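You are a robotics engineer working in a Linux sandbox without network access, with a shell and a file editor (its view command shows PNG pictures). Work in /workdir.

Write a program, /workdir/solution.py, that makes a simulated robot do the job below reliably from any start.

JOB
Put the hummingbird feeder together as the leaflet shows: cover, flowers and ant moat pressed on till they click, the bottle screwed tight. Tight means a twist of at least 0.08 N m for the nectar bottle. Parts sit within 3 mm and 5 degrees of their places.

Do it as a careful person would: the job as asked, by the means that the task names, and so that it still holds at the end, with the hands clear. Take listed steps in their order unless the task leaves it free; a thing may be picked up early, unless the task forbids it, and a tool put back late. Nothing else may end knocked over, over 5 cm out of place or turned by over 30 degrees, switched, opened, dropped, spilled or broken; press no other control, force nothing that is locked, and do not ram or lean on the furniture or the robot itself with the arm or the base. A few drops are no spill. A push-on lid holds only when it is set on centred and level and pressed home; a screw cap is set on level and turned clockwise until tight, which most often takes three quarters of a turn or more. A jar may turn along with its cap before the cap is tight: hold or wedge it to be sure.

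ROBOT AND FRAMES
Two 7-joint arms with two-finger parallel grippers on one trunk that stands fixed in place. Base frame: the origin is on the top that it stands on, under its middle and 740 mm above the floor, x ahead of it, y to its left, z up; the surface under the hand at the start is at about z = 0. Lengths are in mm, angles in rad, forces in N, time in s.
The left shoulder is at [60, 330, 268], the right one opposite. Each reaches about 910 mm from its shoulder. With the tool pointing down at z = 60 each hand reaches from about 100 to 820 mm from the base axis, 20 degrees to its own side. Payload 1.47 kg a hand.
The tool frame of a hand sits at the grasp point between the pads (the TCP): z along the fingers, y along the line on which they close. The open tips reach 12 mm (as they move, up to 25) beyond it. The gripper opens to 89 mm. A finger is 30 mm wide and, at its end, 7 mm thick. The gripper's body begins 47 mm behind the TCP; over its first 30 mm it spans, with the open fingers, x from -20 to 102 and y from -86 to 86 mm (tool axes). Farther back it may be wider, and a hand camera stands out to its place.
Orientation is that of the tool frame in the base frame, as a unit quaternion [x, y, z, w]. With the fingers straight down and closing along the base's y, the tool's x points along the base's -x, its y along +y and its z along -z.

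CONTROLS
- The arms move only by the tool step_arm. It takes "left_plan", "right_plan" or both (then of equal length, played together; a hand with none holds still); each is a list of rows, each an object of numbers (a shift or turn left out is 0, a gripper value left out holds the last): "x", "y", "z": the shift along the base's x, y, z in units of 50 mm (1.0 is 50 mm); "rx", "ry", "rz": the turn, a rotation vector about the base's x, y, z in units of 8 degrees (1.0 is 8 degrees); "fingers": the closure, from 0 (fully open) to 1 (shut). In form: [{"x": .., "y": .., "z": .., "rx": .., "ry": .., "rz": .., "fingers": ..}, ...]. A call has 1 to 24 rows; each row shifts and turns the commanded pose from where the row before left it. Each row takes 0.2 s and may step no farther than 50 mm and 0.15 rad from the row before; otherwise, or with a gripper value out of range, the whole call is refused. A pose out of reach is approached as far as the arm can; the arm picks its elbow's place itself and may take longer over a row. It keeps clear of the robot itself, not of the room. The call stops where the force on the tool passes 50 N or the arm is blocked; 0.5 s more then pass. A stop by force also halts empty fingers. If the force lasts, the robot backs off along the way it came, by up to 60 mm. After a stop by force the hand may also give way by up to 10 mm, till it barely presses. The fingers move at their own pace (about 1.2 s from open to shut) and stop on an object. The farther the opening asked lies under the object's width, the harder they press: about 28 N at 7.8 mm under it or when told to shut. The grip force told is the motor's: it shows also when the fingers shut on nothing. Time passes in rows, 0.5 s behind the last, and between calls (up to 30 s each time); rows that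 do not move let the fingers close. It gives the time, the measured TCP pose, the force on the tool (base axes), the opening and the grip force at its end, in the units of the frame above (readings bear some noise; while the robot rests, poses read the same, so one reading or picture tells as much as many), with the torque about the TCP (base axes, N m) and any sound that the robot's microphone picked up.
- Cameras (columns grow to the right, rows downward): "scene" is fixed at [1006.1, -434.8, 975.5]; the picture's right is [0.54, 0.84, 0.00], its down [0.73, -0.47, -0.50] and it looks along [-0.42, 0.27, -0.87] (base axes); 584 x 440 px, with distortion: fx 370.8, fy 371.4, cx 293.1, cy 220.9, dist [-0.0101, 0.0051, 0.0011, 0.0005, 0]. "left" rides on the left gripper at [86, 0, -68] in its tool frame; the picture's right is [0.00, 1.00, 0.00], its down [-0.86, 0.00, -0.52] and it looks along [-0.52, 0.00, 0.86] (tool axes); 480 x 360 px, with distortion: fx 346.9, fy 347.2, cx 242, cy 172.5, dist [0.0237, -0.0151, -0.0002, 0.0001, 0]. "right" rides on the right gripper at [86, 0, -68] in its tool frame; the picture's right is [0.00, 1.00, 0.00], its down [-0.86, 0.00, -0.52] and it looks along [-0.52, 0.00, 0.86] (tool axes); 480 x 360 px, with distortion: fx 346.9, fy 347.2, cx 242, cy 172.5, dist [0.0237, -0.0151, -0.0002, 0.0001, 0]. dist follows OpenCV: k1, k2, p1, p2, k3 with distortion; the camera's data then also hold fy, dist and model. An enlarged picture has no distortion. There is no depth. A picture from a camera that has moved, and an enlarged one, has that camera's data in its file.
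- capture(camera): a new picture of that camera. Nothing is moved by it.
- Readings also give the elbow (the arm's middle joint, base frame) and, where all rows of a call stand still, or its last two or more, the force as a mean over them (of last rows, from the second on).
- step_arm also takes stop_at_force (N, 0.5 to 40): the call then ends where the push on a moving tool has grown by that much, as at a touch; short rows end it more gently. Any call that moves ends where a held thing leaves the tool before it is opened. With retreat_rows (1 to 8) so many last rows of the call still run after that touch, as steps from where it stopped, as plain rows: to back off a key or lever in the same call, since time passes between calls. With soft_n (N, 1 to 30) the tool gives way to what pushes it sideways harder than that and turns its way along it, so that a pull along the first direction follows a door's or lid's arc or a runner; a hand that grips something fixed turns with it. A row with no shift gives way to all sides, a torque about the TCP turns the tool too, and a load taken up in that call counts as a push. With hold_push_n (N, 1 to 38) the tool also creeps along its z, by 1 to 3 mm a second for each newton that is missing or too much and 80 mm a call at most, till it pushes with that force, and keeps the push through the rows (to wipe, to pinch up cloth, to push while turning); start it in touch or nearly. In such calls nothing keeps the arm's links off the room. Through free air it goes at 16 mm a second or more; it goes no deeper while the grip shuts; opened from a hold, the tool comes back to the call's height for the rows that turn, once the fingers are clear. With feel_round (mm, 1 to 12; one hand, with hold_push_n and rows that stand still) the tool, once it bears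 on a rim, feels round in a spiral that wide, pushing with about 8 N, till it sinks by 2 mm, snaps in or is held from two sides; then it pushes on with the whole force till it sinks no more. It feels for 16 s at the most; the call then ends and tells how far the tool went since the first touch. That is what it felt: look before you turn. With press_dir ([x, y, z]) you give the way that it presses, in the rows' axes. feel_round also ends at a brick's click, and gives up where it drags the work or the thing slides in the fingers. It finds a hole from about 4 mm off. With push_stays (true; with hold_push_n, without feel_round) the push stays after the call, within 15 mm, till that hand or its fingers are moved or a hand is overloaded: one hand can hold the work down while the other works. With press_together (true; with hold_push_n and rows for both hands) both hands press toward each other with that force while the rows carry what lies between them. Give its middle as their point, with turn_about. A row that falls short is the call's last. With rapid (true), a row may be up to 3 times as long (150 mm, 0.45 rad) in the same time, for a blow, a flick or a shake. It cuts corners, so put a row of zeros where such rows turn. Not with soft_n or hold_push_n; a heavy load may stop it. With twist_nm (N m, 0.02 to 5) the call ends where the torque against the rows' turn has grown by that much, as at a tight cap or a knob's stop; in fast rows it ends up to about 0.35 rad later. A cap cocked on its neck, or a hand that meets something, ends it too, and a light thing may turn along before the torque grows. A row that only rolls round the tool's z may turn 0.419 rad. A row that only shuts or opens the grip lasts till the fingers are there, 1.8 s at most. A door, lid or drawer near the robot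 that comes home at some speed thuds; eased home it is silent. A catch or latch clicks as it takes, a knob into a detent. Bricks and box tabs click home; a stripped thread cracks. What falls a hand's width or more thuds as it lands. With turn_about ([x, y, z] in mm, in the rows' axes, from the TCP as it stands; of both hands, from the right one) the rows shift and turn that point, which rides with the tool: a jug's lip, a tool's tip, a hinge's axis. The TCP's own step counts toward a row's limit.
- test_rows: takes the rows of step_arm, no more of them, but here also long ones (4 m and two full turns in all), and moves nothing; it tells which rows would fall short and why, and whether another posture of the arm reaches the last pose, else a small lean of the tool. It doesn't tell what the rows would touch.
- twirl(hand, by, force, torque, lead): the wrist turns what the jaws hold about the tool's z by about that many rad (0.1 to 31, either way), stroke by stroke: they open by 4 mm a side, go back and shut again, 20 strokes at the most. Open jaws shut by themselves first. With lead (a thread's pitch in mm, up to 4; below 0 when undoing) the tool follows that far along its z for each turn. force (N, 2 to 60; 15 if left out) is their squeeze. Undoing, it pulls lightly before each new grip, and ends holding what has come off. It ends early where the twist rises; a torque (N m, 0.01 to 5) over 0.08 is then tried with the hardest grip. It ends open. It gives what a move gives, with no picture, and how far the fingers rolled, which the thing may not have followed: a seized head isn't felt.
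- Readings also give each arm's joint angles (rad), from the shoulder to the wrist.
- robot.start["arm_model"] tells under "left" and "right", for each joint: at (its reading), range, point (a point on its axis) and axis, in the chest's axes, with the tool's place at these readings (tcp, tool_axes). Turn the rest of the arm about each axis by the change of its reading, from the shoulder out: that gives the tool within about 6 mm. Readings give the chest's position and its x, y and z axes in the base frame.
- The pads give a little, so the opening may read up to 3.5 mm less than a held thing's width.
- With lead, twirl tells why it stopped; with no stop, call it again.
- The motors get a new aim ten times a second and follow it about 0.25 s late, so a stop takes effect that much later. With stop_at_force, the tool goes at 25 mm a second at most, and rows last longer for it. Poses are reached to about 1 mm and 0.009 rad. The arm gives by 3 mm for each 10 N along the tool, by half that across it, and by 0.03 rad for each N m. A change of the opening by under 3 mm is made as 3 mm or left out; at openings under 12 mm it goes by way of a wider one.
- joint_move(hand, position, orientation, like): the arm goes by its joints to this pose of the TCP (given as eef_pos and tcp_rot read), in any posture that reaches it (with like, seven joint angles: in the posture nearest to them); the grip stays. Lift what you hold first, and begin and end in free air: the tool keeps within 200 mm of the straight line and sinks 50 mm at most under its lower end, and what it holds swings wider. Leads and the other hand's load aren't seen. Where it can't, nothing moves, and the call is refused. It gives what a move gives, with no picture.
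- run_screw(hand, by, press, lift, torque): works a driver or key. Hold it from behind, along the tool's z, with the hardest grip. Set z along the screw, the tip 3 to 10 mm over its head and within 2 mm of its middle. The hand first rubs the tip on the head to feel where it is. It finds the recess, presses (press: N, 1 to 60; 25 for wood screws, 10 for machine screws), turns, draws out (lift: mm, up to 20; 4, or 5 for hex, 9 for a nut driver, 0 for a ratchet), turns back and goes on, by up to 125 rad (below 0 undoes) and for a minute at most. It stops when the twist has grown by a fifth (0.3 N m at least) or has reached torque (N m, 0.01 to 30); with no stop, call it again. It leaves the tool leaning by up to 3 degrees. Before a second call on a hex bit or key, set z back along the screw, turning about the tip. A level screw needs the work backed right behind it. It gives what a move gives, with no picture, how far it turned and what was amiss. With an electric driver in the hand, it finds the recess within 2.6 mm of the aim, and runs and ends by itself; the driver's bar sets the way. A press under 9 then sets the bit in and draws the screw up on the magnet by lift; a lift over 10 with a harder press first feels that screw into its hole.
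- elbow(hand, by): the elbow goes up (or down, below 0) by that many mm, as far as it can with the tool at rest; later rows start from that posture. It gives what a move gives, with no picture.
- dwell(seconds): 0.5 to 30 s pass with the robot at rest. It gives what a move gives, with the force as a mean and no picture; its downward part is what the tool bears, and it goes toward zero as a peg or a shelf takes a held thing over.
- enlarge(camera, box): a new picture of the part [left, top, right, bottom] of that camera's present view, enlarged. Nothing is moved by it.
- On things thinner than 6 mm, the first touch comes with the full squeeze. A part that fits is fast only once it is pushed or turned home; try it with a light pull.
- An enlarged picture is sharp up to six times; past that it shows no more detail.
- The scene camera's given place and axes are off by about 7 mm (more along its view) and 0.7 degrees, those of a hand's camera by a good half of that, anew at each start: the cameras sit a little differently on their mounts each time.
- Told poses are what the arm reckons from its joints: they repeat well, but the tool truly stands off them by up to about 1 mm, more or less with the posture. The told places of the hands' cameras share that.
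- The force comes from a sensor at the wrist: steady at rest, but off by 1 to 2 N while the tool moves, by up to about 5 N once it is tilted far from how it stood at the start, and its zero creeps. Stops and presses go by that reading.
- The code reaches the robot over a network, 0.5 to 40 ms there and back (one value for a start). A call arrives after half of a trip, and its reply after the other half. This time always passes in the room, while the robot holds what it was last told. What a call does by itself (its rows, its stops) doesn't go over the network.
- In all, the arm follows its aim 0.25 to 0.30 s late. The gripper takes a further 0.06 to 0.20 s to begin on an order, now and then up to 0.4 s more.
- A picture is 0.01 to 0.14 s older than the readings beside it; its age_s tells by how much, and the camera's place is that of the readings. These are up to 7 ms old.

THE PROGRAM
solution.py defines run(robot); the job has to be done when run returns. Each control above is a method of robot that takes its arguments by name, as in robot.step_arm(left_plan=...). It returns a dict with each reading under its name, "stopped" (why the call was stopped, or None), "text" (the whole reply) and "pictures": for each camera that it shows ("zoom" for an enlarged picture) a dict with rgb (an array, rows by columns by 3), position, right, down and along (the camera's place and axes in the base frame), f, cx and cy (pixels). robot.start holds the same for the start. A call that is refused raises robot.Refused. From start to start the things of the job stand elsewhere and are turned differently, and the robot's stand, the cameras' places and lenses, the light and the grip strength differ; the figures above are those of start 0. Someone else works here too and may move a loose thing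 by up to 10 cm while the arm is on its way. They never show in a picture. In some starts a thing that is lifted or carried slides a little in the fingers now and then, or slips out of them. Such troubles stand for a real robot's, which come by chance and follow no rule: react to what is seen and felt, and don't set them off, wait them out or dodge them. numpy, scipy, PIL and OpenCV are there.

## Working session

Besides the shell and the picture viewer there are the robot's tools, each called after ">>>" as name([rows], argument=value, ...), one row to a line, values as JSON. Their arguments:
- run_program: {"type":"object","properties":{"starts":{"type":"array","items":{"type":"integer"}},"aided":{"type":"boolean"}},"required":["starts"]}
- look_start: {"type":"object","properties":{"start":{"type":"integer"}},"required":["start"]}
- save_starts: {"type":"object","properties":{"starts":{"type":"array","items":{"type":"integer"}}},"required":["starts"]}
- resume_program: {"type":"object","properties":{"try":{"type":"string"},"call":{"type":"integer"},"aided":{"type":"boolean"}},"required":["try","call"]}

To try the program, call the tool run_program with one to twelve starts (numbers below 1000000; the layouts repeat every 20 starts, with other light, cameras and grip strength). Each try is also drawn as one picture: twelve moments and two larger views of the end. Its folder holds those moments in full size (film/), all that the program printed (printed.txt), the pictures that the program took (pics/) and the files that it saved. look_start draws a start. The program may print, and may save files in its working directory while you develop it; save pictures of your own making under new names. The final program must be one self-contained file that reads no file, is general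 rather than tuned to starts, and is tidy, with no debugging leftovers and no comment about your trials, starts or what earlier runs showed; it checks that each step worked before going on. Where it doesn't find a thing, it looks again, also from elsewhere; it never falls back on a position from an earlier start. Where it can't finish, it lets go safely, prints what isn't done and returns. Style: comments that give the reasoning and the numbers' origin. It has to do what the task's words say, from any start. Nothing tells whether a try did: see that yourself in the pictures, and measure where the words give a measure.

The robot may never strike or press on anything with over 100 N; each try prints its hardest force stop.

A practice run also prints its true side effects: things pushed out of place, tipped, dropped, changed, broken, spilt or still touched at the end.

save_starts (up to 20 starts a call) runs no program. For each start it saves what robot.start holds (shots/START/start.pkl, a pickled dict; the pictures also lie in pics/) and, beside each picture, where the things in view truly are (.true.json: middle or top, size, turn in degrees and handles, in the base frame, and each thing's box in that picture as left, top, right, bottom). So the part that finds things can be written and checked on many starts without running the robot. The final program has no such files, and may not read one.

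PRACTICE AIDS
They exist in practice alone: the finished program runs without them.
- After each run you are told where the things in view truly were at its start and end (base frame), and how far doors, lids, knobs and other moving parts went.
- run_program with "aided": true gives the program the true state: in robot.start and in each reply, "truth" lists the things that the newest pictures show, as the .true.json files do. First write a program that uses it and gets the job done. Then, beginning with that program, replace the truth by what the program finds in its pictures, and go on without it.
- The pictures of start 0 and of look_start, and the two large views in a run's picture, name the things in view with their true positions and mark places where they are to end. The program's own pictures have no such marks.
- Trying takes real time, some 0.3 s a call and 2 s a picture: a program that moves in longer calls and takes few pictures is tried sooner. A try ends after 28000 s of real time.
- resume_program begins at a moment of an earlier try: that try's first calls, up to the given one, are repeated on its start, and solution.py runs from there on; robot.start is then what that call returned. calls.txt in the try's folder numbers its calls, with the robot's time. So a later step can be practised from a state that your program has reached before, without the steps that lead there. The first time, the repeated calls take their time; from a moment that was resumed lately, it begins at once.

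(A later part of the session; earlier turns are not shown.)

```bash
cd /workdir; cat src/10_base.py src/20_arm.py
```

```text
"""Assembles the hummingbird feeder in the leaflet's order: ring, cover, flowers, bottle, moat.

Lengths are mm and angles rad. A pose is a pair (position, 3x3 rotation) in the base frame.
"""
from functools import cached_property

import cv2
import numpy as np
from scipy.spatial.transform import Rotation

X, Y, Z = np.eye(3)
HANDS = ('left', 'right')
DOWN = np.diag([-1.0, 1.0, -1.0])  # fingers down, closing along y, camera on the robot's side
OPEN = 89.0


class Failed(Exception):
    """A step did not work; it may be tried again."""


def vec(*values):
    return np.array(values, float)


def unit(v):
    return v / (np.linalg.norm(v, axis=-1, keepdims=True) + 1e-12)


def length(v):
    return float(np.linalg.norm(v))


def turn(rotvec):
    return Rotation.from_rotvec(rotvec).as_matrix()


def turn_between(start, end):
    return Rotation.from_matrix(end @ start.T).as_rotvec()


def heading(angle):
    return vec(np.cos(angle), np.sin(angle), 0)


def azimuth(v):
    return float(np.arctan2(v[1], v[0]))


def angle_between(a, b):
    return float(np.arccos(np.clip(unit(a) @ unit(b), -1, 1)))


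def swing(a, b):
    """The smallest rotation that takes direction a to direction b."""
    axis = np.cross(a, b)
    if length(axis) < 1e-9:
        axis = np.cross(a, X if abs(a[0]) < 0.9 else Y)
    return turn(unit(axis) * angle_between(a, b))


def around(count, start=0.0):
    return start + np.arange(count) * 2 * np.pi / count


def compose(a, b):
    return a[0] + a[1] @ b[0], a[1] @ b[1]


def invert(a):
    return -a[1].T @ a[0], a[1].T


def shifted(pose, by):
    return pose[0] + by, pose[1]


def tip_reach(width):
    """How far the finger tips stand beyond the TCP: they swing on 55 mm links, from 12 mm
    when open to 25 mm when nearly shut."""
    return np.sqrt(55.0 ** 2 - (width / 2 - 9.0) ** 2) - 30.0


# ---------------------------------------------------------------- arm model and path planning

# The chain of robot.start["arm_model"] with all joints turned back to zero: joints 1, 3, 5, 7
# turn about their link's z, the others about y. The left arm counts the z joints backward.
SHOULDER = {'left': vec(60, 330, 268), 'right': vec(60, -330, 268)}
SENSE = {'left': vec(-1, 1, -1, 1, -1, 1, -1), 'right': np.ones(7)}
LINKS = np.array([[0, 0, 0], [0, 0, 0], [0, 0, 293], [52.5, 0, 0], [-77.5, 0, 342.5], [0, 0, 0],
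                  [-76, 0, 97]])
FLANGE_TO_TCP = 149.8
# The joints' ranges less 0.1 rad. Joint 4 also stays bent: the arm does not stretch fully.
JOINT_LOW = vec(-2.95, -1.92, -2.95, 0.73, -2.95, -1.56, -2.95)
JOINT_HIGH = vec(2.95, 1.96, 2.95, 3.06, 2.95, 3.0, 2.95)
ELBOW_SWINGS = (0, 0.5, -0.5, 1.0, -1.0, 1.5, -1.5)

# Balls that fill the left arm's outline as the scene camera shows it: link, x, y, z, radius.
# The right arm is its mirror image.
ARM_BALLS = np.array([
    (0, 0, 0, -240, 62), (0, 0, 0, -170, 50), (0, 0, 0, -115, 50), (0, 0, 0, -60, 50),
    (0, 0, 10, 0, 55), (1, 0, -80, 0, 56), (1, 0, -76, 65, 53), (1, 0, -55, 125, 50),
    (1, 0, 0, 150, 48), (2, 0, 0, -90, 48), (2, 25, 0, -45, 48), (2, 52, -10, 0, 54),
    (3, 0, 76, 0, 54), (3, -35, 70, 45, 51), (3, -70, 55, 95, 47), (3, -77, 0, 115, 46),
    (3, -77, 0, 170, 43), (4, 0, 0, -120, 43), (4, 0, 45, -70, 40), (4, 0, 58, 0, 47),
    (5, 0, -20, 0, 47), (5, -76, 0, -5, 49), (5, -76, 0, 45, 47), (5, -76, 0, 90, 45)], float)
ARM_LINK = ARM_BALLS[:, 0].astype(int)
# The robot's camera mast on the base origin: foot, bracket, backward-leaning tube and head.
MAST_BALLS = np.array(
    [(0, 0, 20, 50), (0, 0, 60, 44), (30, 0, 100, 34), (-30, 0, 100, 36), (-80, 0, 100, 36),
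     (-130, 0, 800, 85)] + [(-10 - 0.254 * h, 0, 110 + h, 26) for h in range(0, 640, 35)], float)
NO_BALLS = np.zeros((0, 4))


def hand_balls(width):
    """Balls (x, y, z, radius) that fill the gripper and its camera, in the tool frame."""
    tip, half = tip_reach(width), width / 2
    balls = [(45, 0, -105, 16), (66, 0, -90, 14), (86, 0, -73, 23)]
    for side in (-1, 1):
        balls += [(0, 14 * side, -122, 40), (0, 18 * side, -84, 38),
                  (0, side * (38 + half * 0.6), tip - 70, 20), (0, side * (half + 20), tip - 46, 17)]
        for x in (-11.5, 0, 11.5):
            balls += [(x, side * (half + 3.5), tip - up, 3.7) for up in (3.7, 12, 22)]
        balls += [(0, side * (half + 7), tip - up, 8) for up in (16, 28)]
    return np.array(balls, float)


def chain(hand, joints):
    """Origins and rotations of the seven links for a batch of joint vectors."""
    joints = np.atleast_2d(joints) * SENSE[hand]
    at = np.tile(SHOULDER[hand], (len(joints), 1))
    rot = np.tile(np.eye(3), (len(joints), 1, 1))
    origins, rotations = [], []
    for i in range(7):
        at = at + rot @ LINKS[i]
        c, s = np.cos(joints[:, i, None]), np.sin(joints[:, i, None])
        x, y, z = rot[..., 0], rot[..., 1], rot[..., 2]
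        rot = np.stack([c * x - s * z, y, s * x + c * z] if i % 2 else
                       [c * x + s * y, c * y - s * x, z], -1)
        origins.append(at)
        rotations.append(rot)
    return np.stack(origins, 1), np.stack(rotations, 1)


def tool_of(origins, rotations):
    return origins[:, 6] + rotations[:, 6, :, 2] * FLANGE_TO_TCP, rotations[:, 6] * vec(-1, -1, 1)


def tool_at(hand, joints):
    position, rotation = tool_of(*chain(hand, joints))
    return position[0], rotation[0]


def arm_centres(hand, origins, rotations):
    offsets = ARM_BALLS[:, 1:4] * vec(1, np.sign(SHOULDER[hand][1]), 1)
    return origins[:, ARM_LINK] + np.einsum('nmij,mj->nmi', rotations[:, ARM_LINK], offsets)


def placed(balls, positions, rotations):
    return positions[:, None] + np.einsum('nij,mj->nmi', rotations, balls[:, :3])


def robot_balls(hand, joints, width):
    links = chain(hand, joints)
    gripper = hand_balls(width)
    return np.vstack([np.c_[arm_centres(hand, *links)[0], ARM_BALLS[:, 4]],
                      np.c_[placed(gripper, *tool_of(*links))[0], gripper[:, 3]]])


def first_postures(hand, positions, rotations, swings, flips):
    """Closed-form postures that ignore the wrist's 76 mm offset; Newton steps finish them."""
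    wrist = positions - rotations[:, :, 2] * (FLANGE_TO_TCP + 97) - SHOULDER[hand]
    far = np.clip(np.linalg.norm(wrist, axis=1), 170, 620)
    bend = 0.4 + np.arccos((far ** 2 - 297.7 ** 2 - 351.2 ** 2) / (2 * 297.7 * 351.2))
    out = 52.5 - 77.5 * np.cos(bend) + 342.5 * np.sin(bend)
    vx, vy = out * np.cos(swings), out * np.sin(swings)
    vz = 293 + 77.5 * np.sin(bend) + 342.5 * np.cos(bend)
    lean = np.arccos(np.clip(wrist[:, 2] / np.hypot(vx, vz), -0.95, 0.95)) - np.arctan2(vx, vz)
    joints = np.zeros((len(wrist), 7))
    joints[:, 0] = (np.arctan2(wrist[:, 1], wrist[:, 0])
                    - np.arctan2(vy, np.cos(lean) * vx + np.sin(lean) * vz))
    joints[:, 1], joints[:, 2], joints[:, 3] = lean, swings, bend
    rest = chain(hand, joints * SENSE[hand])[1][:, 3].transpose(0, 2, 1) @ (rotations * vec(-1, -1, 1))
    joints[:, 4] = np.arctan2(flips * rest[:, 1, 2], flips * rest[:, 0, 2])
    joints[:, 5] = flips * np.arccos(np.clip(rest[:, 2, 2], -1, 1))
    joints[:, 6] = np.arctan2(flips * rest[:, 2, 1], -flips * rest[:, 2, 0])
    return joints * SENSE[hand]


def solve_joints(hand, positions, rotations, joints):
    """Damped Newton steps with joint 3, the elbow's swing, held. Also says which rows arrived."""
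    joints, moving = joints.copy(), [0, 1, 3, 4, 5, 6]
    arrived, todo = np.zeros(len(joints), bool), np.arange(len(joints))
    for _ in range(25):
        origins, links = chain(hand, joints[todo])
        at, rot = tool_of(origins, links)
        error = np.c_[(positions[todo] - at) / 300, 0.5 * np.cross(rot, rotations[todo], axis=1).sum(2)]
        done = (np.abs(error).max(1) < 2e-4) & ((rot * rotations[todo]).sum((1, 2)) > 2.9)
        arrived[todo[done]] = True
        axes = np.stack([links[:, i, :, 2 - i % 2] * SENSE[hand][i] for i in moving], 1)
        slope = np.concatenate([np.cross(axes, at[:, None] - origins[:, moving]) / 300, axes], 2)
        step = np.linalg.solve(slope @ slope.transpose(0, 2, 1) + 1e-3 * np.eye(6),
                               slope @ error[..., None])[..., 0]
        step *= np.minimum(1, 0.4 / (np.abs(step).max(1, keepdims=True) + 1e-9))
        todo, step = todo[~done], step[~done]
        if not len(todo):
            break
        joints[np.ix_(todo, moving)] += step
    joints = (joints + np.pi) % (2 * np.pi) - np.pi
    return joints, arrived & (joints > JOINT_LOW).all(1) & (joints < JOINT_HIGH).all(1)


def ball_gaps(centres, radii, others):
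    """Least gap of each row of balls to a fixed set of balls."""
    squares = ((centres ** 2).sum(-1)[..., None] - 2 * centres @ others[:, :3].T
               + (others[:, :3] ** 2).sum(-1))
    return ((np.sqrt(np.maximum(squares, 0)) - others[:, 3]).min(-1) - radii).min(-1)


class Space:
    """What one arm must keep clear of, with its present opening and load.

    Things on the table are upright columns (x, y, radius, top). Walls are not measured: the arm
    stays inside a fence drawn round the places that are known to be free."""

    FENCE_WAYS = np.array([heading(a) for a in around(16)])

    def __init__(self, hand, width, columns, fixed, free_discs, load=NO_BALLS):
        self.hand, self.columns, self.fixed = hand, columns, fixed
        self.gripper = np.vstack([hand_balls(width), load])
        self.fence = (free_discs[:, :2] @ self.FENCE_WAYS[:, :2].T + free_discs[:, 2:]).max(0)

    def room_gaps(self, centres, radii):
        gaps = np.minimum(centres[..., 2], (self.fence - centres @ self.FENCE_WAYS.T).min(-1)) - radii
        for tall in (False, True):
            columns = self.columns[(self.columns[:, 3] > 70) == tall].astype('f4')
            low = centres[..., 2] - radii < columns[:, 3].max(initial=-99) + 40
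            if len(columns) and low.any():
                at = centres[low].astype('f4')
                beside = np.hypot(at[:, :1] - columns[:, 0], at[:, 1:2] - columns[:, 1]) - columns[:, 2]
                above = at[:, 2:] - columns[:, 3]
                near = np.where((beside > 0) & (above > 0), np.hypot(beside, above),
                                np.maximum(beside, above)).min(1)
                gaps[low] = np.minimum(gaps[low], near - np.broadcast_to(radii, low.shape)[low])
        return gaps.min(-1)

    def tool_gaps(self, positions, rotations):
        centres, radii = placed(self.gripper, positions, rotations), self.gripper[:, 3]
        return np.minimum(self.room_gaps(centres, radii), ball_gaps(centres, radii, self.fixed) - 8)

    def arm_gaps(self, joints):
        """The links' gap to the room and to the robot itself, less 8 mm for the rough model."""
        links = chain(self.hand, joints)
        centres, radii = arm_centres(self.hand, *links), ARM_BALLS[:, 4]
        gaps = np.minimum(self.room_gaps(centres[:, ARM_LINK > 1], radii[ARM_LINK > 1]),
                          ball_gaps(centres[:, ARM_LINK > 0], radii[ARM_LINK > 0], self.fixed))
        outer = np.concatenate([centres[:, ARM_LINK > 3], placed(self.gripper, *tool_of(*links))], 1)
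        sizes = np.r_[radii[ARM_LINK > 3], self.gripper[:, 3]]
        for pick, own in ((slice(None), ARM_LINK < 2), (slice(-len(self.gripper), None), ARM_LINK == 3)):
            apart = np.linalg.norm(outer[:, pick, None] - centres[:, None, own], axis=-1) - radii[own]
            gaps = np.minimum(gaps, (apart.min(-1) - sizes[pick]).min(-1))
        return gaps - 8

    def gaps(self, joints):
        return np.minimum(self.arm_gaps(joints), self.tool_gaps(*tool_of(*chain(self.hand, joints))))

    def postures(self, ways, now=None, least_gap=0.0):
        """For ways (equally long lists of poses, gone through in straight lines) the cost and the
        first joint vector of the best posture of each; the cost is infinite where none is clear.
        The cost favours room to spare, a raised elbow, joints off their ends and little travel."""
        positions = np.array([[pose[0] for pose in way] for way in ways])
        rotations = np.array([[pose[1] for pose in way] for way in ways])
        count, stops = positions.shape[:2]
        costs, best = np.full(count, np.inf), np.zeros((count, 7))
        room = self.tool_gaps(positions.reshape(-1, 3), rotations.reshape(-1, 3, 3)).reshape(count, stops)
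        wrists = positions - rotations[..., 2] * (FLANGE_TO_TCP + 97) - SHOULDER[self.hand]
        usable = (room.min(1) >= least_gap) & (np.linalg.norm(wrists, axis=-1).max(1) < 720)
        way, swings, flips = (grid.ravel() for grid in np.meshgrid(np.flatnonzero(usable), ELBOW_SWINGS,
                                                                  (1.0, -1.0), indexing='ij'))
        if not len(way):
            return costs, best
        first = joints = first_postures(self.hand, positions[way, 0], rotations[way, 0], swings, flips)
        cost = 0.5 * swings ** 2 + 0.6 * (flips < 0) + 0.12 * np.clip(8 - room[way].min(1), 0, None)
        for stop in range(stops):
            reached, good = solve_joints(self.hand, positions[way, stop], rotations[way, stop], joints)
            if stop:
                good &= np.abs(reached - joints).max(1) < 1.0
            way, cost, joints = way[good], cost[good], reached[good]
            first = first[good] if stop else joints
            if not len(way):
                return costs, best
            gaps = self.arm_gaps(joints)
            spare = np.minimum(joints - JOINT_LOW, JOINT_HIGH - joints).min(1)
            strain = 0.05 * np.clip(25 - gaps, 0, None) + 4 * np.clip(0.25 - spare, 0, None)
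            cost = cost + np.where(gaps > 0, strain / stops, np.inf)
        if now is not None:
            travel = np.abs(first - now)
            cost = cost + 0.2 * travel.max(1) + 0.05 * travel.sum(1)
        for i in np.argsort(-cost):
            costs[way[i]], best[way[i]] = cost[i], first[i]
        return costs, best

    def path(self, start, goal):
        """Joint vectors whose straight joint-space legs are clear, or None."""
        at_ends = self.gaps(np.array([start, goal]))

        def clear(a, b):
            steps = np.linspace(a, b, int(np.abs(b - a) @ vec(30, 30, 20, 20, 12, 12, 6)) + 3)
            # 12 mm to spare, except right beside an end that itself has less.
            wanted = np.minimum.reduce([np.full(len(steps), 12.0)] + [
                gap - 3 + 20 * np.abs(steps - end).max(1) for gap, end in zip(at_ends, (start, goal))])
            return bool((self.gaps(steps) >= wanted).all())

        def raised(joints, by):
            position, rotation = tool_at(self.hand, joints)
            higher, good = solve_joints(self.hand, (position + by * Z)[None], rotation[None], joints[None])
            return [higher[0]] if good[0] else []

        def shortened(nodes):
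            legs, i = [], 0
            while i < len(nodes) - 1:
                i = next((j for j in range(len(nodes) - 1, i, -1) if clear(nodes[i], nodes[j])), None)
                if i is None:
                    return None
                legs.append(nodes[i])
            return legs

        for by in (40, 110, 220):
            legs = shortened([start] + raised(start, by) + raised((start + goal) / 2, by)
                             + raised(goal, by) + [goal])
            if legs:
                return legs
        return self.grown_path(start, goal, clear, shortened)

    def grown_path(self, start, goal, clear, shortened):
        """Grows a tree from each end toward random postures till the two meet."""
        random = np.random.default_rng(0)
        trees = [[start], [goal]], [[None], [None]]
        low = np.maximum(np.minimum(start, goal) - 0.9, JOINT_LOW)
        high = np.minimum(np.maximum(start, goal) + 0.9, JOINT_HIGH)
        for round_ in range(600):
            aim, side = random.uniform(low, high), round_ % 2
            for joining in (False, True):
                nodes, parents = trees[0][side ^ joining], trees[1][side ^ joining]
                near = int(np.argmin(np.linalg.norm(np.array(nodes) - aim, axis=1)))
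                if not joining:
                    aim = nodes[near] + unit(aim - nodes[near]) * min(0.7, length(aim - nodes[near]))
                if not clear(nodes[near], aim):
                    break
                nodes.append(aim)
                parents.append(near)
            else:
                halves = [], []
                for half, nodes, parents in zip(halves, *trees):
                    i = len(nodes) - 1
                    while i is not None:
                        half.append(nodes[i])
                        i = parents[i]
                return shortened(halves[0][::-1] + halves[1][1:])
        return None
```

```bash
cd /workdir; cat src/30_view.py src/32_shapes.py src/34_fit.py
```

```text
# ---------------------------------------------------------------- pictures

# A hand camera's nominal place and axes (right, down, along) in its tool frame.
CAMERA_MOUNT = vec(86.6, 0, -67.5), turn(-0.5437 * Y) @ turn(np.pi / 2 * Z)
NO_CORRECTION = np.zeros(3), np.eye(3)


def told_pose(picture):
    axes = np.c_[picture['right'], picture['down'], picture['along']]
    return np.array(picture['position'], float), Rotation.from_matrix(axes).as_matrix()


def outline_of(pixels):
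    """Indices of the convex hull's corners, clockwise on the screen."""
    return cv2.convexHull(pixels.astype('f4'), returnPoints=False)[:, 0]


def fill(mask, pixels):
    cv2.fillConvexPoly(mask, np.round(np.clip(pixels[outline_of(pixels)], -3e4, 3e4)).astype('i4'), 1)


class View:
    """One picture, freed of distortion, with its camera and with the robot as it stood."""

    def __init__(self, picture, camera, correction, balls, mount=None, width=None):
        self.camera, self.balls, self.width = camera, balls, width
        self.told = told_pose(picture)
        self.tool = mount and compose(self.told, invert(mount))
        self.at, self.axes = compose(self.told, correction)
        self.focal = vec(picture['f'], picture.get('fy', picture['f']))
        self.middle = vec(picture['cx'], picture['cy'])
        self.rgb = np.asarray(picture['rgb'], 'u1')
        self.size = np.array(self.rgb.shape[1::-1])
        if np.any(picture.get('dist', 0)):
            maps = cv2.initUndistortRectifyMap(self.lens(), np.array(picture['dist'], float), None,
                                               self.lens(), tuple(self.size), cv2.CV_32FC1)
            self.rgb = cv2.remap(self.rgb, *maps, cv2.INTER_CUBIC, borderMode=cv2.BORDER_REPLICATE)

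    def lens(self):
        return np.vstack([np.c_[np.diag(self.focal), self.middle], Z])

    def depth(self, points):
        return (points - self.at) @ self.axes[:, 2]

    def project(self, points):
        local = (points - self.at) @ self.axes
        return local[..., :2] / np.maximum(local[..., 2:], 5) * self.focal + self.middle

    def rays(self, pixels):
        flat = (np.asarray(pixels) - self.middle) / self.focal
        return np.concatenate([flat, np.ones(flat.shape[:-1] + (1,))], -1) @ self.axes.T

    def ground(self, pixels, height):
        rays = self.rays(pixels)
        return self.at + rays * (height - self.at[2]) / np.minimum(rays[..., 2:], -0.02)

    def pixels_per_mm(self, point):
        return self.focal[0] / max(self.depth(point), 20)

    def sample(self, image, pixels):
        pixels = pixels.astype('f4')
        return cv2.remap(image, pixels[..., 0], pixels[..., 1], cv2.INTER_LINEAR, borderMode=cv2.BORDER_REPLICATE)

    def shows(self, points, margin=3):
        """Whether points lie in the picture and off the robot."""
        pixels = self.project(points)
        inside = ((pixels >= margin) & (pixels < self.size - 1 - margin)).all(-1)
        column, row = np.moveaxis(np.where(inside[..., None], np.round(pixels), 0).astype(int), -1, 0)
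        return inside & (self.robot_mask[row, column] == 0)

    @cached_property
    def robot_mask(self):
        """Where the robot may be. The camera's own fingers are drawn exactly, the rest as balls."""
        mask = np.zeros(self.rgb.shape[:2], 'u1')
        if self.camera in HANDS:
            for piece in fingers_shape(self.width).pieces:
                fill(mask, self.project(self.tool[0] + piece @ self.tool[1].T))
            grow = 2 * int(0.7 * self.pixels_per_mm(self.tool[0])) + 3
            mask = cv2.dilate(mask, np.ones((grow, grow), 'u1'))
        balls = [MAST_BALLS] + [self.balls[hand][:8 if hand == self.camera else None] for hand in HANDS]
        for *centre, radius in np.vstack(balls):
            if self.depth(centre) > radius + 10:
                ring = circle(radius, 0, 12) @ swing(Z, centre - self.at).T
                fill(mask, self.project(centre + ring))
        return mask

    @cached_property
    def logs(self):
        """Log colours, in which a colour cast is a mere offset. The 12 tames the grain in the dark."""
        return np.log(cv2.GaussianBlur(self.rgb.astype('f4'), (0, 0), 0.8) + 12)

    @cached_property
    def tints(self):
        """Magenta against green, and green against blue, both zero on the grey that prevails."""
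        red, green, blue = np.moveaxis(self.logs, -1, 0)
        tints = np.dstack([red + blue - 2 * green, green - blue])
        grey = (np.abs(tints) < (0.2, 0.35)).all(-1) & (green > np.log(60))
        return tints - (np.median(tints[grey], axis=0) if grey.sum() > 500 else 0)

    def colour(self, name):
        """How much each pixel looks like a colour, from 0 to 1. The divisors are what the palest,
        gleaming spots of a thing of that colour still reach."""
        magenta, yellow = np.moveaxis(self.tints, -1, 0)
        light = self.logs.mean(-1)
        dark = np.percentile(light, 80) - light
        return np.clip({
            'dark': lambda: dark,
            'red': lambda: magenta / 0.6,
            'yellow': lambda: yellow / 1.3,
            'pink': lambda: magenta / 0.12 * (magenta < 0.7) * (yellow > -0.2) * (dark < 1),
            'wood': lambda: (magenta + 2 * yellow - 0.1) / 0.3 * (magenta < 0.1),
            'grey': lambda: (np.abs(magenta) < 0.12) * (np.abs(yellow) < 0.2) * 1.0,
        }[name](), 0, 1).astype('f4')

    def hide(self, shape, pose):
        """Takes what a thing covers out of the picture, so that what is behind it can be fitted."""
        for piece in shape.pieces:
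            middle = piece.mean(0)
            wider = piece + 1.5 * unit(piece - middle)
            fill(self.robot_mask, self.project(pose[0] + wider @ pose[1].T))
        return self


# ---------------------------------------------------------------- the parts' shapes

def circle(radius, z, count=48):
    angles = around(count)
    return np.c_[radius * np.cos(angles), radius * np.sin(angles), np.full(count, float(z))]


def lathe(profile, count=48):
    """The corner points of a convex body of revolution, from (radius, height) pairs."""
    return np.vstack([circle(radius, z, count) for radius, z in profile])


def slab(half_width, y_range, end, corner):
    """A finger's plate: 45 mm long up to its end, where the corners are rounded."""
    rim = [(half_width - corner * (1 - np.cos(a)), end - corner * (1 - np.sin(a)))
           for a in np.linspace(0, np.pi / 2, 4)] + [(half_width, end - 45)]
    return np.array([(side * x, y, z) for x, z in rim for side in (-1, 1) for y in y_range])


def plank(start, end):
    """A length of the drying board, which is 70 mm wide and 12 mm thick."""
    return np.array([(x, y, z) for x in (start, end) for y in (-35, 35) for z in (0, 12)], float)


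class Shape:
    """A thing as convex pieces, in a frame at its foot with z up as it sits in the feeder.

    Holes are dark discs that face up, each with the pieces that can hide it. Stripes are thin red
    circles. A bore is a pair of circles through which the table shows."""

    def __init__(self, colour, pieces, holes=(), stripes=(), bore=()):
        self.colour, self.pieces, self.holes, self.stripes, self.bore = colour, pieces, holes, stripes, bore
        self.points = np.vstack(pieces)
        self.centre = Z * (self.points[:, 2].min() + self.points[:, 2].max()) / 2
        self.size = 2 * np.linalg.norm(self.points - self.centre, axis=1).max()

    def middle(self, pose):
        return pose[0] + pose[1] @ self.centre

    def lowest(self, pose):
        return float(pose[0][2] + (self.points @ pose[1][2]).min())

    def standing(self, rotation, at, floor=0.0):
        """The pose with this rotation whose middle is over a place and that touches the floor."""
        pose = at - rotation @ self.centre, rotation
        return shifted(pose, (floor - self.lowest(pose)) * Z)

    def columns(self, pose):
        """Upright columns (x, y, radius, top) that hold the shape: a row of them for each piece."""
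        columns = []
        for piece in self.pieces:
            points = pose[0] + piece @ pose[1].T
            middle, (long, wide), angle = cv2.minAreaRect(points[:, :2].astype('f4'))
            along = heading(np.radians(angle + 90 * (wide > long)))[:2]
            half, radius = abs(long - wide) / 2, min(long, wide) / 2
            columns += [(*(middle + along * step), radius, points[:, 2].max())
                        for step in np.linspace(-half, half, 1 + round(4 * half / max(radius, 4)))]
        return np.array(columns)

    @cached_property
    def balls(self):
        """Small balls spread over the outline, to stand for the thing while it is carried."""
        radius, chosen = 1 + self.size / 30, [self.points[0]]
        apart = np.linalg.norm(self.points - chosen[0], axis=1)
        while apart.max() > 4.5 * radius:
            chosen.append(self.points[apart.argmax()])
            apart = np.minimum(apart, np.linalg.norm(self.points - chosen[-1], axis=1))
        chosen = np.array(chosen)
        return np.c_[chosen - radius * unit(chosen - self.centre), np.full(len(chosen), radius)]


def fingers_shape(width):
    """Both fingers in the tool frame: rubber pad, steel plate and the block behind it."""
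    tip, half = tip_reach(width), width / 2
    return Shape('dark', [piece * vec(1, side, 1) for side in (-1, 1) for piece in (
        slab(14.6, (half, half + 1.9), tip - 0.7, 2.6), slab(15.8, (half + 1.9, half + 7), tip + 0.3, 3.3),
        slab(7.1, (half + 7, half + 14.4), tip - 9.2, 2))])


# All sizes were measured by fitting these shapes to close-ups from many sides.
PORTS = [42.9 * heading(a) for a in around(4)]
PETALS = [8.4 * heading(a) for a in around(5)]
BASIN = Shape('red', [lathe([(49, 0), (64.7, 14), (64.7, 18.4)]), lathe([(58.85, 18), (58.85, 38.4)])])
RING = Shape('dark', [lathe([(87.6, 9.2), (90, 11.5), (90, 15.9), (87.6, 18.2)], 72),
                      lathe([(64.5, 0), (64.5, 11)])], bore=(circle(61.1, 0), circle(61.1, 11)))
COVER = Shape('red', [lathe([(63.05, 0), (63.05, 13)]), lathe([(19, 13), (19, 30)], 24)]
              + [port + lathe([(9.5, 13), (9.5, 24)], 16) for port in PORTS],
              holes=[(circle(13.95, 28.55), ())] + [(port + circle(4.8, 22.9, 24), (1,)) for port in PORTS])
FLOWER = Shape('yellow', [lathe([(3.9, 0), (4.65, 1), (4.65, 9)], 16),
                          lathe([(7.25, 11), (7.25, 21.3), (5, 24.7)], 20)]
               + [petal + lathe([(7.05, 9.1), (7.05, 11.1)], 24) for petal in PETALS],
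               holes=[(circle(1.78, 24.7, 16), ())])
BOTTLE = Shape('pink', [lathe([(13.75, 0), (13.75, 20)], 24),
                        lathe([(13.75, 20), (27, 40), (27, 101), (20, 106.5)]),
                        lathe([(20, 106.5), (20, 118.8), (19, 120)], 32)],
               stripes=[circle(27.1, z) for z in (55.2, 70.2, 85.2)])
MOAT = Shape('red', [lathe([(23.9, 0), (23.9, 15.8)]), lathe([(26.95, 15.8), (26.95, 35.9)])])
SOCKETS = [x * X for x in (-46, 16, 78, 140)]
BOARD = Shape('wood', [plank(-172.5, 172.5), plank(-172.5, -156), plank(156, 172.5),
                       lathe([(9, 12), (9, 55)], 16) - 129 * X]
              + [socket + lathe([(11, 12), (11, 24)], 16) for socket in SOCKETS],
              holes=[(socket + circle(4.8, 23, 16), ()) for socket in SOCKETS])


# ---------------------------------------------------------------- fitting shapes to pictures

def edge_normals(corners):
    along = unit(np.roll(corners, -1, 0) - corners)
    return along[:, ::-1] * (1, -1)


def outside_by(corners, pixels):
    """How many pixels each point lies outside a convex outline; below zero inside."""
    normals = edge_normals(corners)
    return (pixels @ normals.T - (corners * normals).sum(1)).max(1)


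def contour(shape, pose, view, spacing):
    """Points on the lines that the shape shows from this camera, about spacing pixels apart.

    Returns their places in the shape's frame, the lines' normals in the picture (pointing off the
    shape's colour), and each one's kind: 0 outline, 1 hole, 2 stripe."""
    camera = (view.at - pose[0]) @ pose[1]

    def traced(points, step):
        pixels = view.project(pose[0] + points @ pose[1].T)
        hull = outline_of(pixels)
        corners, ends = pixels[hull], np.c_[points, pixels][np.r_[hull, hull[0]]]
        run = np.r_[0, np.cumsum(np.linalg.norm(np.diff(ends[:, 3:], axis=0), axis=1) + 1e-6)]
        stops = np.interp(np.arange(step / 2, run[-1] + step / 2, step), run, np.arange(len(run)))
        side = np.minimum(stops.astype(int), len(hull) - 1)
        samples = ends[side] + (ends[side + 1] - ends[side]) * (stops - side)[:, None]
        return corners, samples[:, :3], samples[:, 3:], edge_normals(corners)[side]

    found = []

    def keep(trace, wanted, sign, kind):
        found.append(np.c_[trace[1], sign * trace[3], np.full(len(trace[1]), kind)][wanted])

    def clear_of(trace, others):
        return np.all([outside_by(other[0], trace[2]) > 0.5 for other in others] + [trace[2][:, 0] < 1e9], 0)

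    pieces = [traced(piece, spacing) for piece in shape.pieces]
    for trace in pieces:
        keep(trace, clear_of(trace, [other for other in pieces if other is not trace]), 1, 0)
    for points, hiders in shape.holes:
        if unit(camera - points[0])[2] > 0.2:
            trace = traced(points, spacing / 2)
            keep(trace, clear_of(trace, [pieces[i] for i in hiders]), -1, 1)
    bore = [traced(points, spacing) for points in shape.bore]
    for trace, other in zip(bore, bore[::-1]):
        keep(trace, ~clear_of(trace, [other]), -1, 1)
    for points in shape.stripes:
        trace = traced(points, spacing)
        keep(trace, (unit(trace[1] * (1, 1, 0)) * unit(camera - trace[1])).sum(1) > 0.25, 1, 2)
    found = np.vstack(found)
    return found[:, :3], found[:, 3:5], found[:, 5]


def matches(shape, pose, view, reach, colour):
    """Looks up to reach mm to both sides of the shape's contour for the picture's own lines.

    Returns the contour points that the picture can show, for each the normal of the plane through
    the camera and the line that was found, and how clear that line is, from 0 to 1."""
    scale = view.pixels_per_mm(pose[0] + pose[1] @ shape.centre)
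    local, normals, kinds = contour(shape, pose, view, np.clip(shape.size * scale / 45, 2, 8))
    points = pose[0] + local @ pose[1].T
    shown = view.shows(points)
    if shown.sum() < 8:
        return np.zeros((0, 3)), np.zeros((0, 3)), np.zeros(0)
    local, normals, kinds, pixels = local[shown], normals[shown], kinds[shown], view.project(points[shown])
    half = int(max(reach * scale, 2)) + 1
    steps = np.arange(-half - 4, half + 5)
    across = pixels[:, None] + steps[:, None] * normals[:, None]
    logs, tint = view.sample(view.logs, across), view.sample(colour, across)
    middle = np.arange(4, len(steps) - 4)
    # An edge is a change of colour; it counts fully where the part's own colour ends there.
    linear = np.exp(logs / 2)
    change = np.linalg.norm(linear[:, middle + 1] - linear[:, middle - 1], axis=-1)
    ending = np.clip(tint[:, middle - 3] - tint[:, middle + 3], 0, 1)
    if shape.colour != 'dark':
        darkening = np.clip((logs[:, middle - 3] - logs[:, middle + 3]).max(-1), 0, 1)
        ending = np.where(kinds[:, None] == 1, np.maximum(ending, darkening), ending)
    clear = np.tanh(change / 0.8) * (0.15 + 0.85 * np.tanh(ending / 0.4))
    # A stripe is a narrow dip in the green.
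    dip = np.clip(np.minimum(logs[:, middle - 4, 1], logs[:, middle + 4, 1]) - logs[:, middle, 1], 0, None)
    change = np.where(kinds[:, None] == 2, dip, change)
    clear = np.where(kinds[:, None] == 2, np.tanh(dip / 0.2), clear)
    padded = np.pad(change, ((0, 0), (1, 1)), constant_values=np.inf)
    peaks = (change >= padded[:, :-2]) & (change >= padded[:, 2:])
    best = np.argmax(peaks * clear * np.exp(-0.5 * (steps[middle] / half) ** 2), 1).clip(1, len(middle) - 2)
    each = np.arange(len(best))
    before, top, after = (change[each, best + i] for i in (-1, 0, 1))
    offset = steps[middle][best] + np.clip((after - before) / (2 * (2 * top - before - after) + 1e-6), -1, 1)
    hits = pixels + offset[:, None] * normals
    planes = unit(np.cross(view.rays(hits), view.rays(hits + normals[:, ::-1] * (1, -1))))
    return local, planes, (peaks * clear)[each, best]


def fit(shape, pose, views, slack, reaches=(8, 5, 3, 2, 1.2), frame=np.eye(3)):
    """Moves a shape from a first guess till its contour lies on the lines in the views.

    slack: how far the guess may be off, as three shifts and three turns in the axes of frame.
    Returns the pose and the share of the contour that the worst of the views bears out."""
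    colours = [view.colour(shape.colour) for view in views]
    (start, first_rotation), rotation = pose, pose[1]
    centre = first = start + rotation @ shape.centre
    hold = np.kron(np.eye(2), frame.T) / np.array(slack, float)[:, None]
    for reach in reaches:
        found = [matches(shape, (centre - rotation @ shape.centre, rotation), view, reach, colour)
                 for view, colour in zip(views, colours)]
        local, planes, clear = (np.concatenate(column) for column in zip(*found))
        which = np.repeat(np.arange(len(views)), [len(each[0]) for each in found])
        cameras = np.array([view.at for view in views])[which]
        pixel = np.array([1 / view.pixels_per_mm(centre) for view in views])[which]
        for narrowing in (0.6, 0.3, 0.2, 0.2):
            arms = (local - shape.centre) @ rotation.T
            misses = (planes * (centre + arms - cameras)).sum(1)
            spread = np.maximum(reach * narrowing, 0.7 * pixel)
            # Neighbouring points share their errors, so together they weigh as about 30 would.
            weights = clear / (1 + (misses / spread) ** 2) ** 2 / spread ** 2 * 30 * len(views) / max(len(local), 30)
            slopes = np.c_[planes, np.cross(arms, planes)]
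            moved = hold @ np.r_[centre - first, turn_between(first_rotation, rotation)]
            step = np.linalg.solve(slopes.T * weights @ slopes + hold.T @ hold,
                                   -slopes.T @ (weights * misses) - hold.T @ moved)
            centre, rotation = centre + step[:3], turn(step[3:]) @ rotation
    borne = np.minimum(clear / 0.5, 1) * (np.abs(misses) < 0.35 + pixel)
    share = min(borne[which == i].sum() / max((which == i).sum(), 25) for i in range(len(views)))
    return (centre - rotation @ shape.centre, rotation), float(share)
```

```bash
cd /workdir; cat src/36_find.py src/40_rig.py
```

```text
# ---------------------------------------------------------------- finding things on the table

REACHED = (-330, -930), (1030, 930)  # the corners of all that the arms can get at
CELL = 20.0
TALL = 75.0  # no part stands this high on the table


def stereo_points(first, second):
    """Points in the room from two views side by side, wherever both show the same marking."""
    right = unit(second.at - first.at)
    along = unit(first.axes[:, 2] - first.axes[:, 2] @ right * right)
    span, focal = 96, first.focal[0]  # 96 px of disparity reach as near as 220 mm
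    columns, rows = np.meshgrid(np.arange(-span, first.size[0]), np.arange(first.size[1]))
    rays = (along + (columns[..., None] - first.middle[0]) / focal * right
            + (rows[..., None] - first.middle[1]) / focal * np.cross(along, right))
    greys = [view.sample(view.logs.mean(-1), view.project(view.at + 500 * rays)) for view in (first, second)]
    matcher = cv2.StereoSGBM_create(0, span, 7, 200, 1200, 1, 0, 15, 80, 1)
    shift = matcher.compute(*(np.clip((grey - 2.4) * 80, 0, 255).astype('u1') for grey in greys)) / 16
    slopes = [cv2.Sobel(grey, cv2.CV_32F, 1, 0) / 8 for grey in
              (greys[0], first.sample(greys[1], np.dstack([columns + span - shift, rows])))]
    both, one, two = (cv2.blur(a * b, (7, 7)) for a, b in (slopes, slopes[:1] * 2, slopes[1:] * 2))
    good = (shift > 5) & (np.abs(slopes[0]) > 0.03) & (both > 0.9 * np.sqrt(np.abs(one * two)))
    points = first.at + rays[good] * focal * length(second.at - first.at) / shift[good, None]
    return points[first.shows(points, 6) & second.shows(points, 6)]


def leaflet_corners(points):
    """The corners of the sloping plane that holds most of the tall points, from the table up."""
    points = points[:: max(1, len(points) // 4000)]
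    random, best = np.random.default_rng(0), np.zeros(len(points), bool)
    for _ in range(300 if len(points) > 300 else 0):
        first = points[random.integers(len(points))]
        near = np.linalg.norm(points - first, axis=1) < 300
        normal = unit(np.cross(*(random.choice(points[near], 2) - first)))
        on_it = near & (np.abs((points - first) @ normal) < 7)
        if 0.25 < abs(normal[2]) < 0.93 and on_it.sum() > best.sum() and points[on_it, 2].std() > 15:
            best = on_it
    if not best.any():
        return None
    for _ in range(2):
        middle = points[best].mean(0)
        normal = np.linalg.svd(points[best] - middle, full_matrices=False)[2][2]
        best = (np.abs((points - middle) @ normal) < 8) & (np.linalg.norm(points - middle, axis=1) < 300)
    across = unit(np.cross(Z, normal))
    up = np.cross(normal, across)
    # The print ends about 12 mm short of the card's edges.
    left, right = np.percentile((points[best] - middle) @ across, (0.5, 99.5)) + (-15, 15)
    top = np.percentile((points[best] - middle) @ up, 99.5) + 20
    return np.array([middle + a * across + b * up for a, b in
                     ((left, -middle[2] / up[2]), (right, -middle[2] / up[2]), (right, top), (left, top))])


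def leaflet_columns(corners):
    """Columns under the card and under its stand, which reaches 25 mm past the upper edge."""
    across, up = corners[1] - corners[0], corners[3] - corners[0]
    wide, deep, radius = length(across), length(up[:2]), 14
    return np.array([(*(corners[0] + across * a / wide + up * b / deep)[:2], radius, up[2] * min(b + 6, deep) / deep)
                     for a in np.linspace(radius - 3, wide - radius + 3, int(wide / 18))
                     for b in np.arange(radius - 3, deep + 25 - radius / 2, 16)])


def cell_columns(points):
    """Columns over the cells that hold many points and have such neighbours: no chance matches."""
    cells, which, counts = np.unique(np.round(points[:, :2] / CELL), axis=0, return_inverse=True, return_counts=True)
    columns = np.array([(*cells[i] * CELL, CELL * 0.7, np.sort(points[which.ravel() == i, 2])[-6] + 10)
                        for i in np.flatnonzero(counts >= 15)]).reshape(-1, 4)
    alike = (np.abs(columns[:, None] - columns) < (1.5 * CELL, 1.5 * CELL, 1, 90)).all(-1)
    return columns[alike.sum(1) >= 3]


def tall_things(pairs):
    """The leaflet's corners, if it was seen, and columns for it and for all else that is tall."""
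    points = np.vstack([stereo_points(*pair) for pair in pairs])
    points = points[(points[:, 2] > TALL) & ((points[:, :2] > REACHED[0]) & (points[:, :2] < REACHED[1])).all(1)]
    robot = np.vstack([MAST_BALLS] + [pairs[0][0].balls[hand][:5] for hand in HANDS])
    points = points[ball_gaps(points[:, None], 0, robot) > 45]
    corners = leaflet_corners(points)
    if corners is None:
        return None, cell_columns(points)
    card = leaflet_columns(corners)
    rest = cell_columns(points)
    beside = np.linalg.norm(rest[:, None, :2] - card[:, :2], axis=-1).min(1, initial=99) > 2 * CELL
    return corners, np.vstack([card, rest[beside]])


class TopView:
    """Views straightened onto a plane at about the parts' height and blended into one map."""

    STEP = 4.0

    def __init__(self, views, leaflet, low=REACHED[0], high=REACHED[1], height=18.0):
        x, y = np.meshgrid(*(np.arange(a, b, self.STEP) for a, b in zip(low, high)))
        self.points = np.dstack([x, y, np.full(x.shape, height)])
        self.views, self.weights = views, []
        for view in views:
            printed = np.zeros(view.rgb.shape[:2], 'u1')
            if leaflet is not None:
                # The leaflet's pictures show the same parts. Only what is before the camera is drawn.
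                steps = np.linspace(0, 1, 30)[:, None]
                rim = np.vstack([a + steps * (b - a) for a, b in zip(leaflet, np.roll(leaflet, 1, 0))])
                if (view.depth(rim) > 30).sum() > 3:
                    fill(printed, view.project(rim[view.depth(rim) > 30]))
            seen = view.shows(self.points) & (view.sample(printed, view.project(self.points)) == 0)
            self.weights.append((seen * (500 / np.linalg.norm(self.points - view.at, axis=-1)) ** 4).astype('f4'))
        self.seen = (sum(self.weights) > 0.05).astype('f4')
        self.grey = self.blend('grey')

    def blend(self, colour):
        total = sum(weight * view.sample(view.colour(colour), view.project(self.points))
                    for view, weight in zip(self.views, self.weights))
        return total / (sum(self.weights) + 1e-6) * self.seen

    def band(self, image, inner, outer, half=0.0, angle=0.0):
        """Round each place, the mean of an image between two distances from a line 2 half long.
        Where less than a third of that band was seen, the unseen counts as zero."""
        steps = np.arange(-int((half + outer) / self.STEP), int((half + outer) / self.STEP) + 1) * self.STEP
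        u, v = turn(-angle * Z)[:2, :2] @ np.reshape(np.meshgrid(steps, steps), (2, -1))
        distance = np.hypot(np.maximum(np.abs(u) - half, 0), v).reshape(len(steps), -1)
        kernel = ((distance >= inner) & (distance <= outer)).astype('f4')
        total, seen = (cv2.filter2D(each, -1, kernel / kernel.sum(), borderType=cv2.BORDER_CONSTANT)
                       for each in (image, self.seen))
        return total / np.maximum(seen, 0.6 if inner == 0 else 0.33)

    def places(self, colour, bands, half=0.0):
        """The spots (score, place, angle) that best match a pattern of bands (inner and outer
        radius, weight), best first. Only those with grey round them are on this table."""
        image, angles = self.blend(colour), around(2 + 2 * int(half / 4))[:1 + int(half / 4)]
        scores = np.array([sum(weight * self.band(image, inner, outer, half, angle) for inner, outer, weight in bands)
                           for angle in angles])
        size = bands[0][1]
        best = scores.max(0) * np.clip(self.band(self.grey, size + 15, size + 60) / 0.3, 0, 1)
        spots = []
        while best.max() > 0.12 and len(spots) < 8:
            at = np.unravel_index(best.argmax(), best.shape)
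            spots.append((float(best[at]), self.points[at], angles[scores[(slice(None), *at)].argmax()]))
            best[np.linalg.norm(self.points - self.points[at], axis=-1) < 2 * size + half] = 0
        return spots


def silhouette_guesses(shape, rests, view, near, within):
    """Slides the shape's silhouette in each resting pose over the picture, up to within mm from a
    place. Returns the poses where they cover most of the colour and least else, best first."""
    shrink = min(1.0, 48 / (shape.size * view.pixels_per_mm(near)))
    gain = np.where(view.robot_mask, -0.1, view.colour(shape.colour) - (0.3 if shape.bore else 0.5)).astype('f4')
    gain = cv2.resize(gain, None, fx=shrink, fy=shrink, interpolation=cv2.INTER_AREA)
    pixel, slide, half = view.project(near), int(within * view.pixels_per_mm(near) * shrink) + 1, 34
    corner = np.round(pixel * shrink) - half - slide
    window = cv2.warpAffine(gain, np.c_[np.eye(2), -corner], (2 * (half + slide) + 1,) * 2, borderValue=-0.2)
    guesses = []
    for rest in rests:
        height = shape.middle(rest)[2]
        at = view.ground(pixel, height) - rest[1] @ shape.centre

        def drawn(pieces):
            stamp = np.zeros((2 * half + 1,) * 2, 'u1')
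            for piece in pieces:
                fill(stamp, (view.project(at + piece @ rest[1].T) - pixel) * shrink + half)
            return stamp.astype('f4')

        scores = cv2.matchTemplate(window, drawn(shape.pieces) * (1 - drawn(shape.bore)), cv2.TM_CCORR)
        _, score, _, best = cv2.minMaxLoc(scores)
        centre = view.ground((corner + best + half + 0.5) / shrink - 0.5, height)
        guesses.append((score, (centre - rest[1] @ shape.centre, rest[1])))
    return [pose for _, pose in sorted(guesses, key=lambda guess: -guess[0])]


# ---------------------------------------------------------------- moving and looking

def other(hand):
    return 'left' if hand == 'right' else 'right'


def outward(hand):
    return np.sign(SHOULDER[hand][1])


def camera_pose(at, along):
    """The tool pose that puts its camera at a place, looking along a way, with the picture level."""
    along = unit(along)
    right = unit(np.cross(Z, along))
    return compose((at, np.c_[right, np.cross(along, right), along]), invert(CAMERA_MOUNT))


class Rig:
    """The robot with its latest readings and what is known to be in its way."""

    def __init__(self, robot):
        self.robot, self.now = robot, dict(robot.start)
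        self.correction = {name: NO_CORRECTION for name in HANDS + ('scene',)}
        self.mount = {hand: compose(invert(self.pose(hand)), told_pose(robot.start['pictures'][hand]))
                      for hand in HANDS}
        self.load = {hand: NO_BALLS for hand in HANDS}
        self.obstacles = {}
        # No wall stands within these discs (x, y, radius): round the arms' feet, which need this
        # room to turn, round the mast and round the hands as they started.
        self.free = [(0, 0, 125)]
        for hand in HANDS:
            self.free += [(*SHOULDER[hand][:2], 190), (*self.pose(hand)[0][:2], 120)]

    def call(self, control, **arguments):
        reply = getattr(self.robot, control)(**arguments)
        self.now.update(reply)
        return reply

    def pose(self, hand):
        return np.array(self.now[hand + '_eef_pos']), Rotation.from_quat(self.now[hand + '_tcp_rot']).as_matrix()

    def joints(self, hand):
        return np.array(self.now[hand + '_joint angles'])

    def width(self, hand):
        return self.now[hand + '_gripper_width']

    def force(self, hand):
        return np.array(self.now[hand + '_force'])

    def balls(self, hand):
        return robot_balls(hand, self.joints(hand), self.width(hand))

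    def space(self, hand, width=None, without=(), load=None, extra=NO_BALLS):
        columns = [extra] + [c for name, c in self.obstacles.items() if name not in without]
        return Space(hand, self.width(hand) if width is None else width, np.vstack(columns),
                     np.vstack([MAST_BALLS, self.balls(other(hand))]), np.array(self.free, float),
                     self.load[hand] if load is None else load)

    def travel(self, hand, goal, space=None):
        """Goes by the joints along a clear path. False if there is none or the robot refuses it."""
        legs = (space or self.space(hand)).path(self.joints(hand), goal)
        return legs is not None and all(self.leg(hand, joints) for joints in legs)

    def leg(self, hand, joints, splits=2):
        position, rotation = tool_at(hand, joints)
        try:
            reply = self.call('joint_move', hand=hand, position=position.tolist(), like=joints.tolist(),
                              orientation=Rotation.from_matrix(rotation).as_quat().tolist())
        except self.robot.Refused:
            # A leg that bulges too far from the straight line is refused; its halves bulge less.
            middle = (self.joints(hand) + joints) / 2
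            return splits > 0 and self.leg(hand, middle, splits - 1) and self.leg(hand, joints, splits - 1)
        if reply['stopped']:
            raise Failed(f'the {hand} arm was stopped: {reply["stopped"]}')
        return True

    def reach(self, hand, ways, extra_costs=0.0, space=None, least_gap=0.0):
        """Travels to the first pose of the cheapest of the ways and returns that way's index."""
        costs, joints = (space or self.space(hand)).postures(ways, self.joints(hand), least_gap)
        costs = costs + extra_costs
        for i in np.argsort(costs)[:5]:
            if np.isfinite(costs[i]) and self.travel(hand, joints[i]):
                return int(i)
        raise Failed(f'the {hand} hand finds no way there')

    def rows(self, hand, pose, step, roll):
        at, rotation = self.pose(hand)
        shift, spin = pose[0] - at, turn_between(rotation, pose[1])
        count = int(np.ceil(max(length(shift) / step, length(spin) / roll, 1)))
        values = np.r_[shift / 50, np.degrees(spin) / 8] / count
        return [dict(zip(('x', 'y', 'z', 'rx', 'ry', 'rz'), values.tolist())) for _ in range(count)]

    def line(self, hand, pose, step=40.0, roll=0.14, **options):
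        """Goes straight to a pose in rows of at most step mm and returns the last reply."""
        rows = self.rows(hand, pose, step, roll)
        for first in range(0, len(rows), 24):
            reply = self.call('step_arm', **{hand + '_plan': rows[first:first + 24]}, **options)
            if reply['stopped']:
                break
        return reply

    def fingers(self, hand, width):
        self.call('step_arm', **{hand + '_plan': [{'fingers': float(np.clip(1 - width / OPEN, 0, 1))}]})

    def view_of(self, camera, picture):
        held = (self.mount[camera], self.width(camera)) if camera in HANDS else ()
        return View(picture, camera, self.correction[camera], {h: self.balls(h) for h in HANDS}, *held)

    def capture(self, camera):
        return self.view_of(camera, self.robot.capture(camera=camera)['pictures'][camera])

    def enlarge(self, camera, box):
        return self.view_of(camera, self.robot.enlarge(camera=camera, box=[float(b) for b in box])['pictures']['zoom'])

    def close_up(self, hand, point, size):
        """An enlarged picture, at least size mm wide and high, round a point."""
        picture = self.robot.start['pictures'][hand]
        at, axes = compose(compose(self.pose(hand), self.mount[hand]), self.correction[hand])
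        x, y, depth = (point - at) @ axes
        high, wide = picture['rgb'].shape[:2]
        half = vec(wide, high) / 2 * np.clip(picture['f'] * size / max(depth, 1) / high, 1 / 6, 1)
        middle = vec(picture['cx'], picture['cy']) + picture['f'] * vec(x, y) / max(depth, 1)
        middle = np.clip(middle, half, vec(wide, high) - half)
        return self.enlarge(hand, np.r_[middle - half, middle + half])
```

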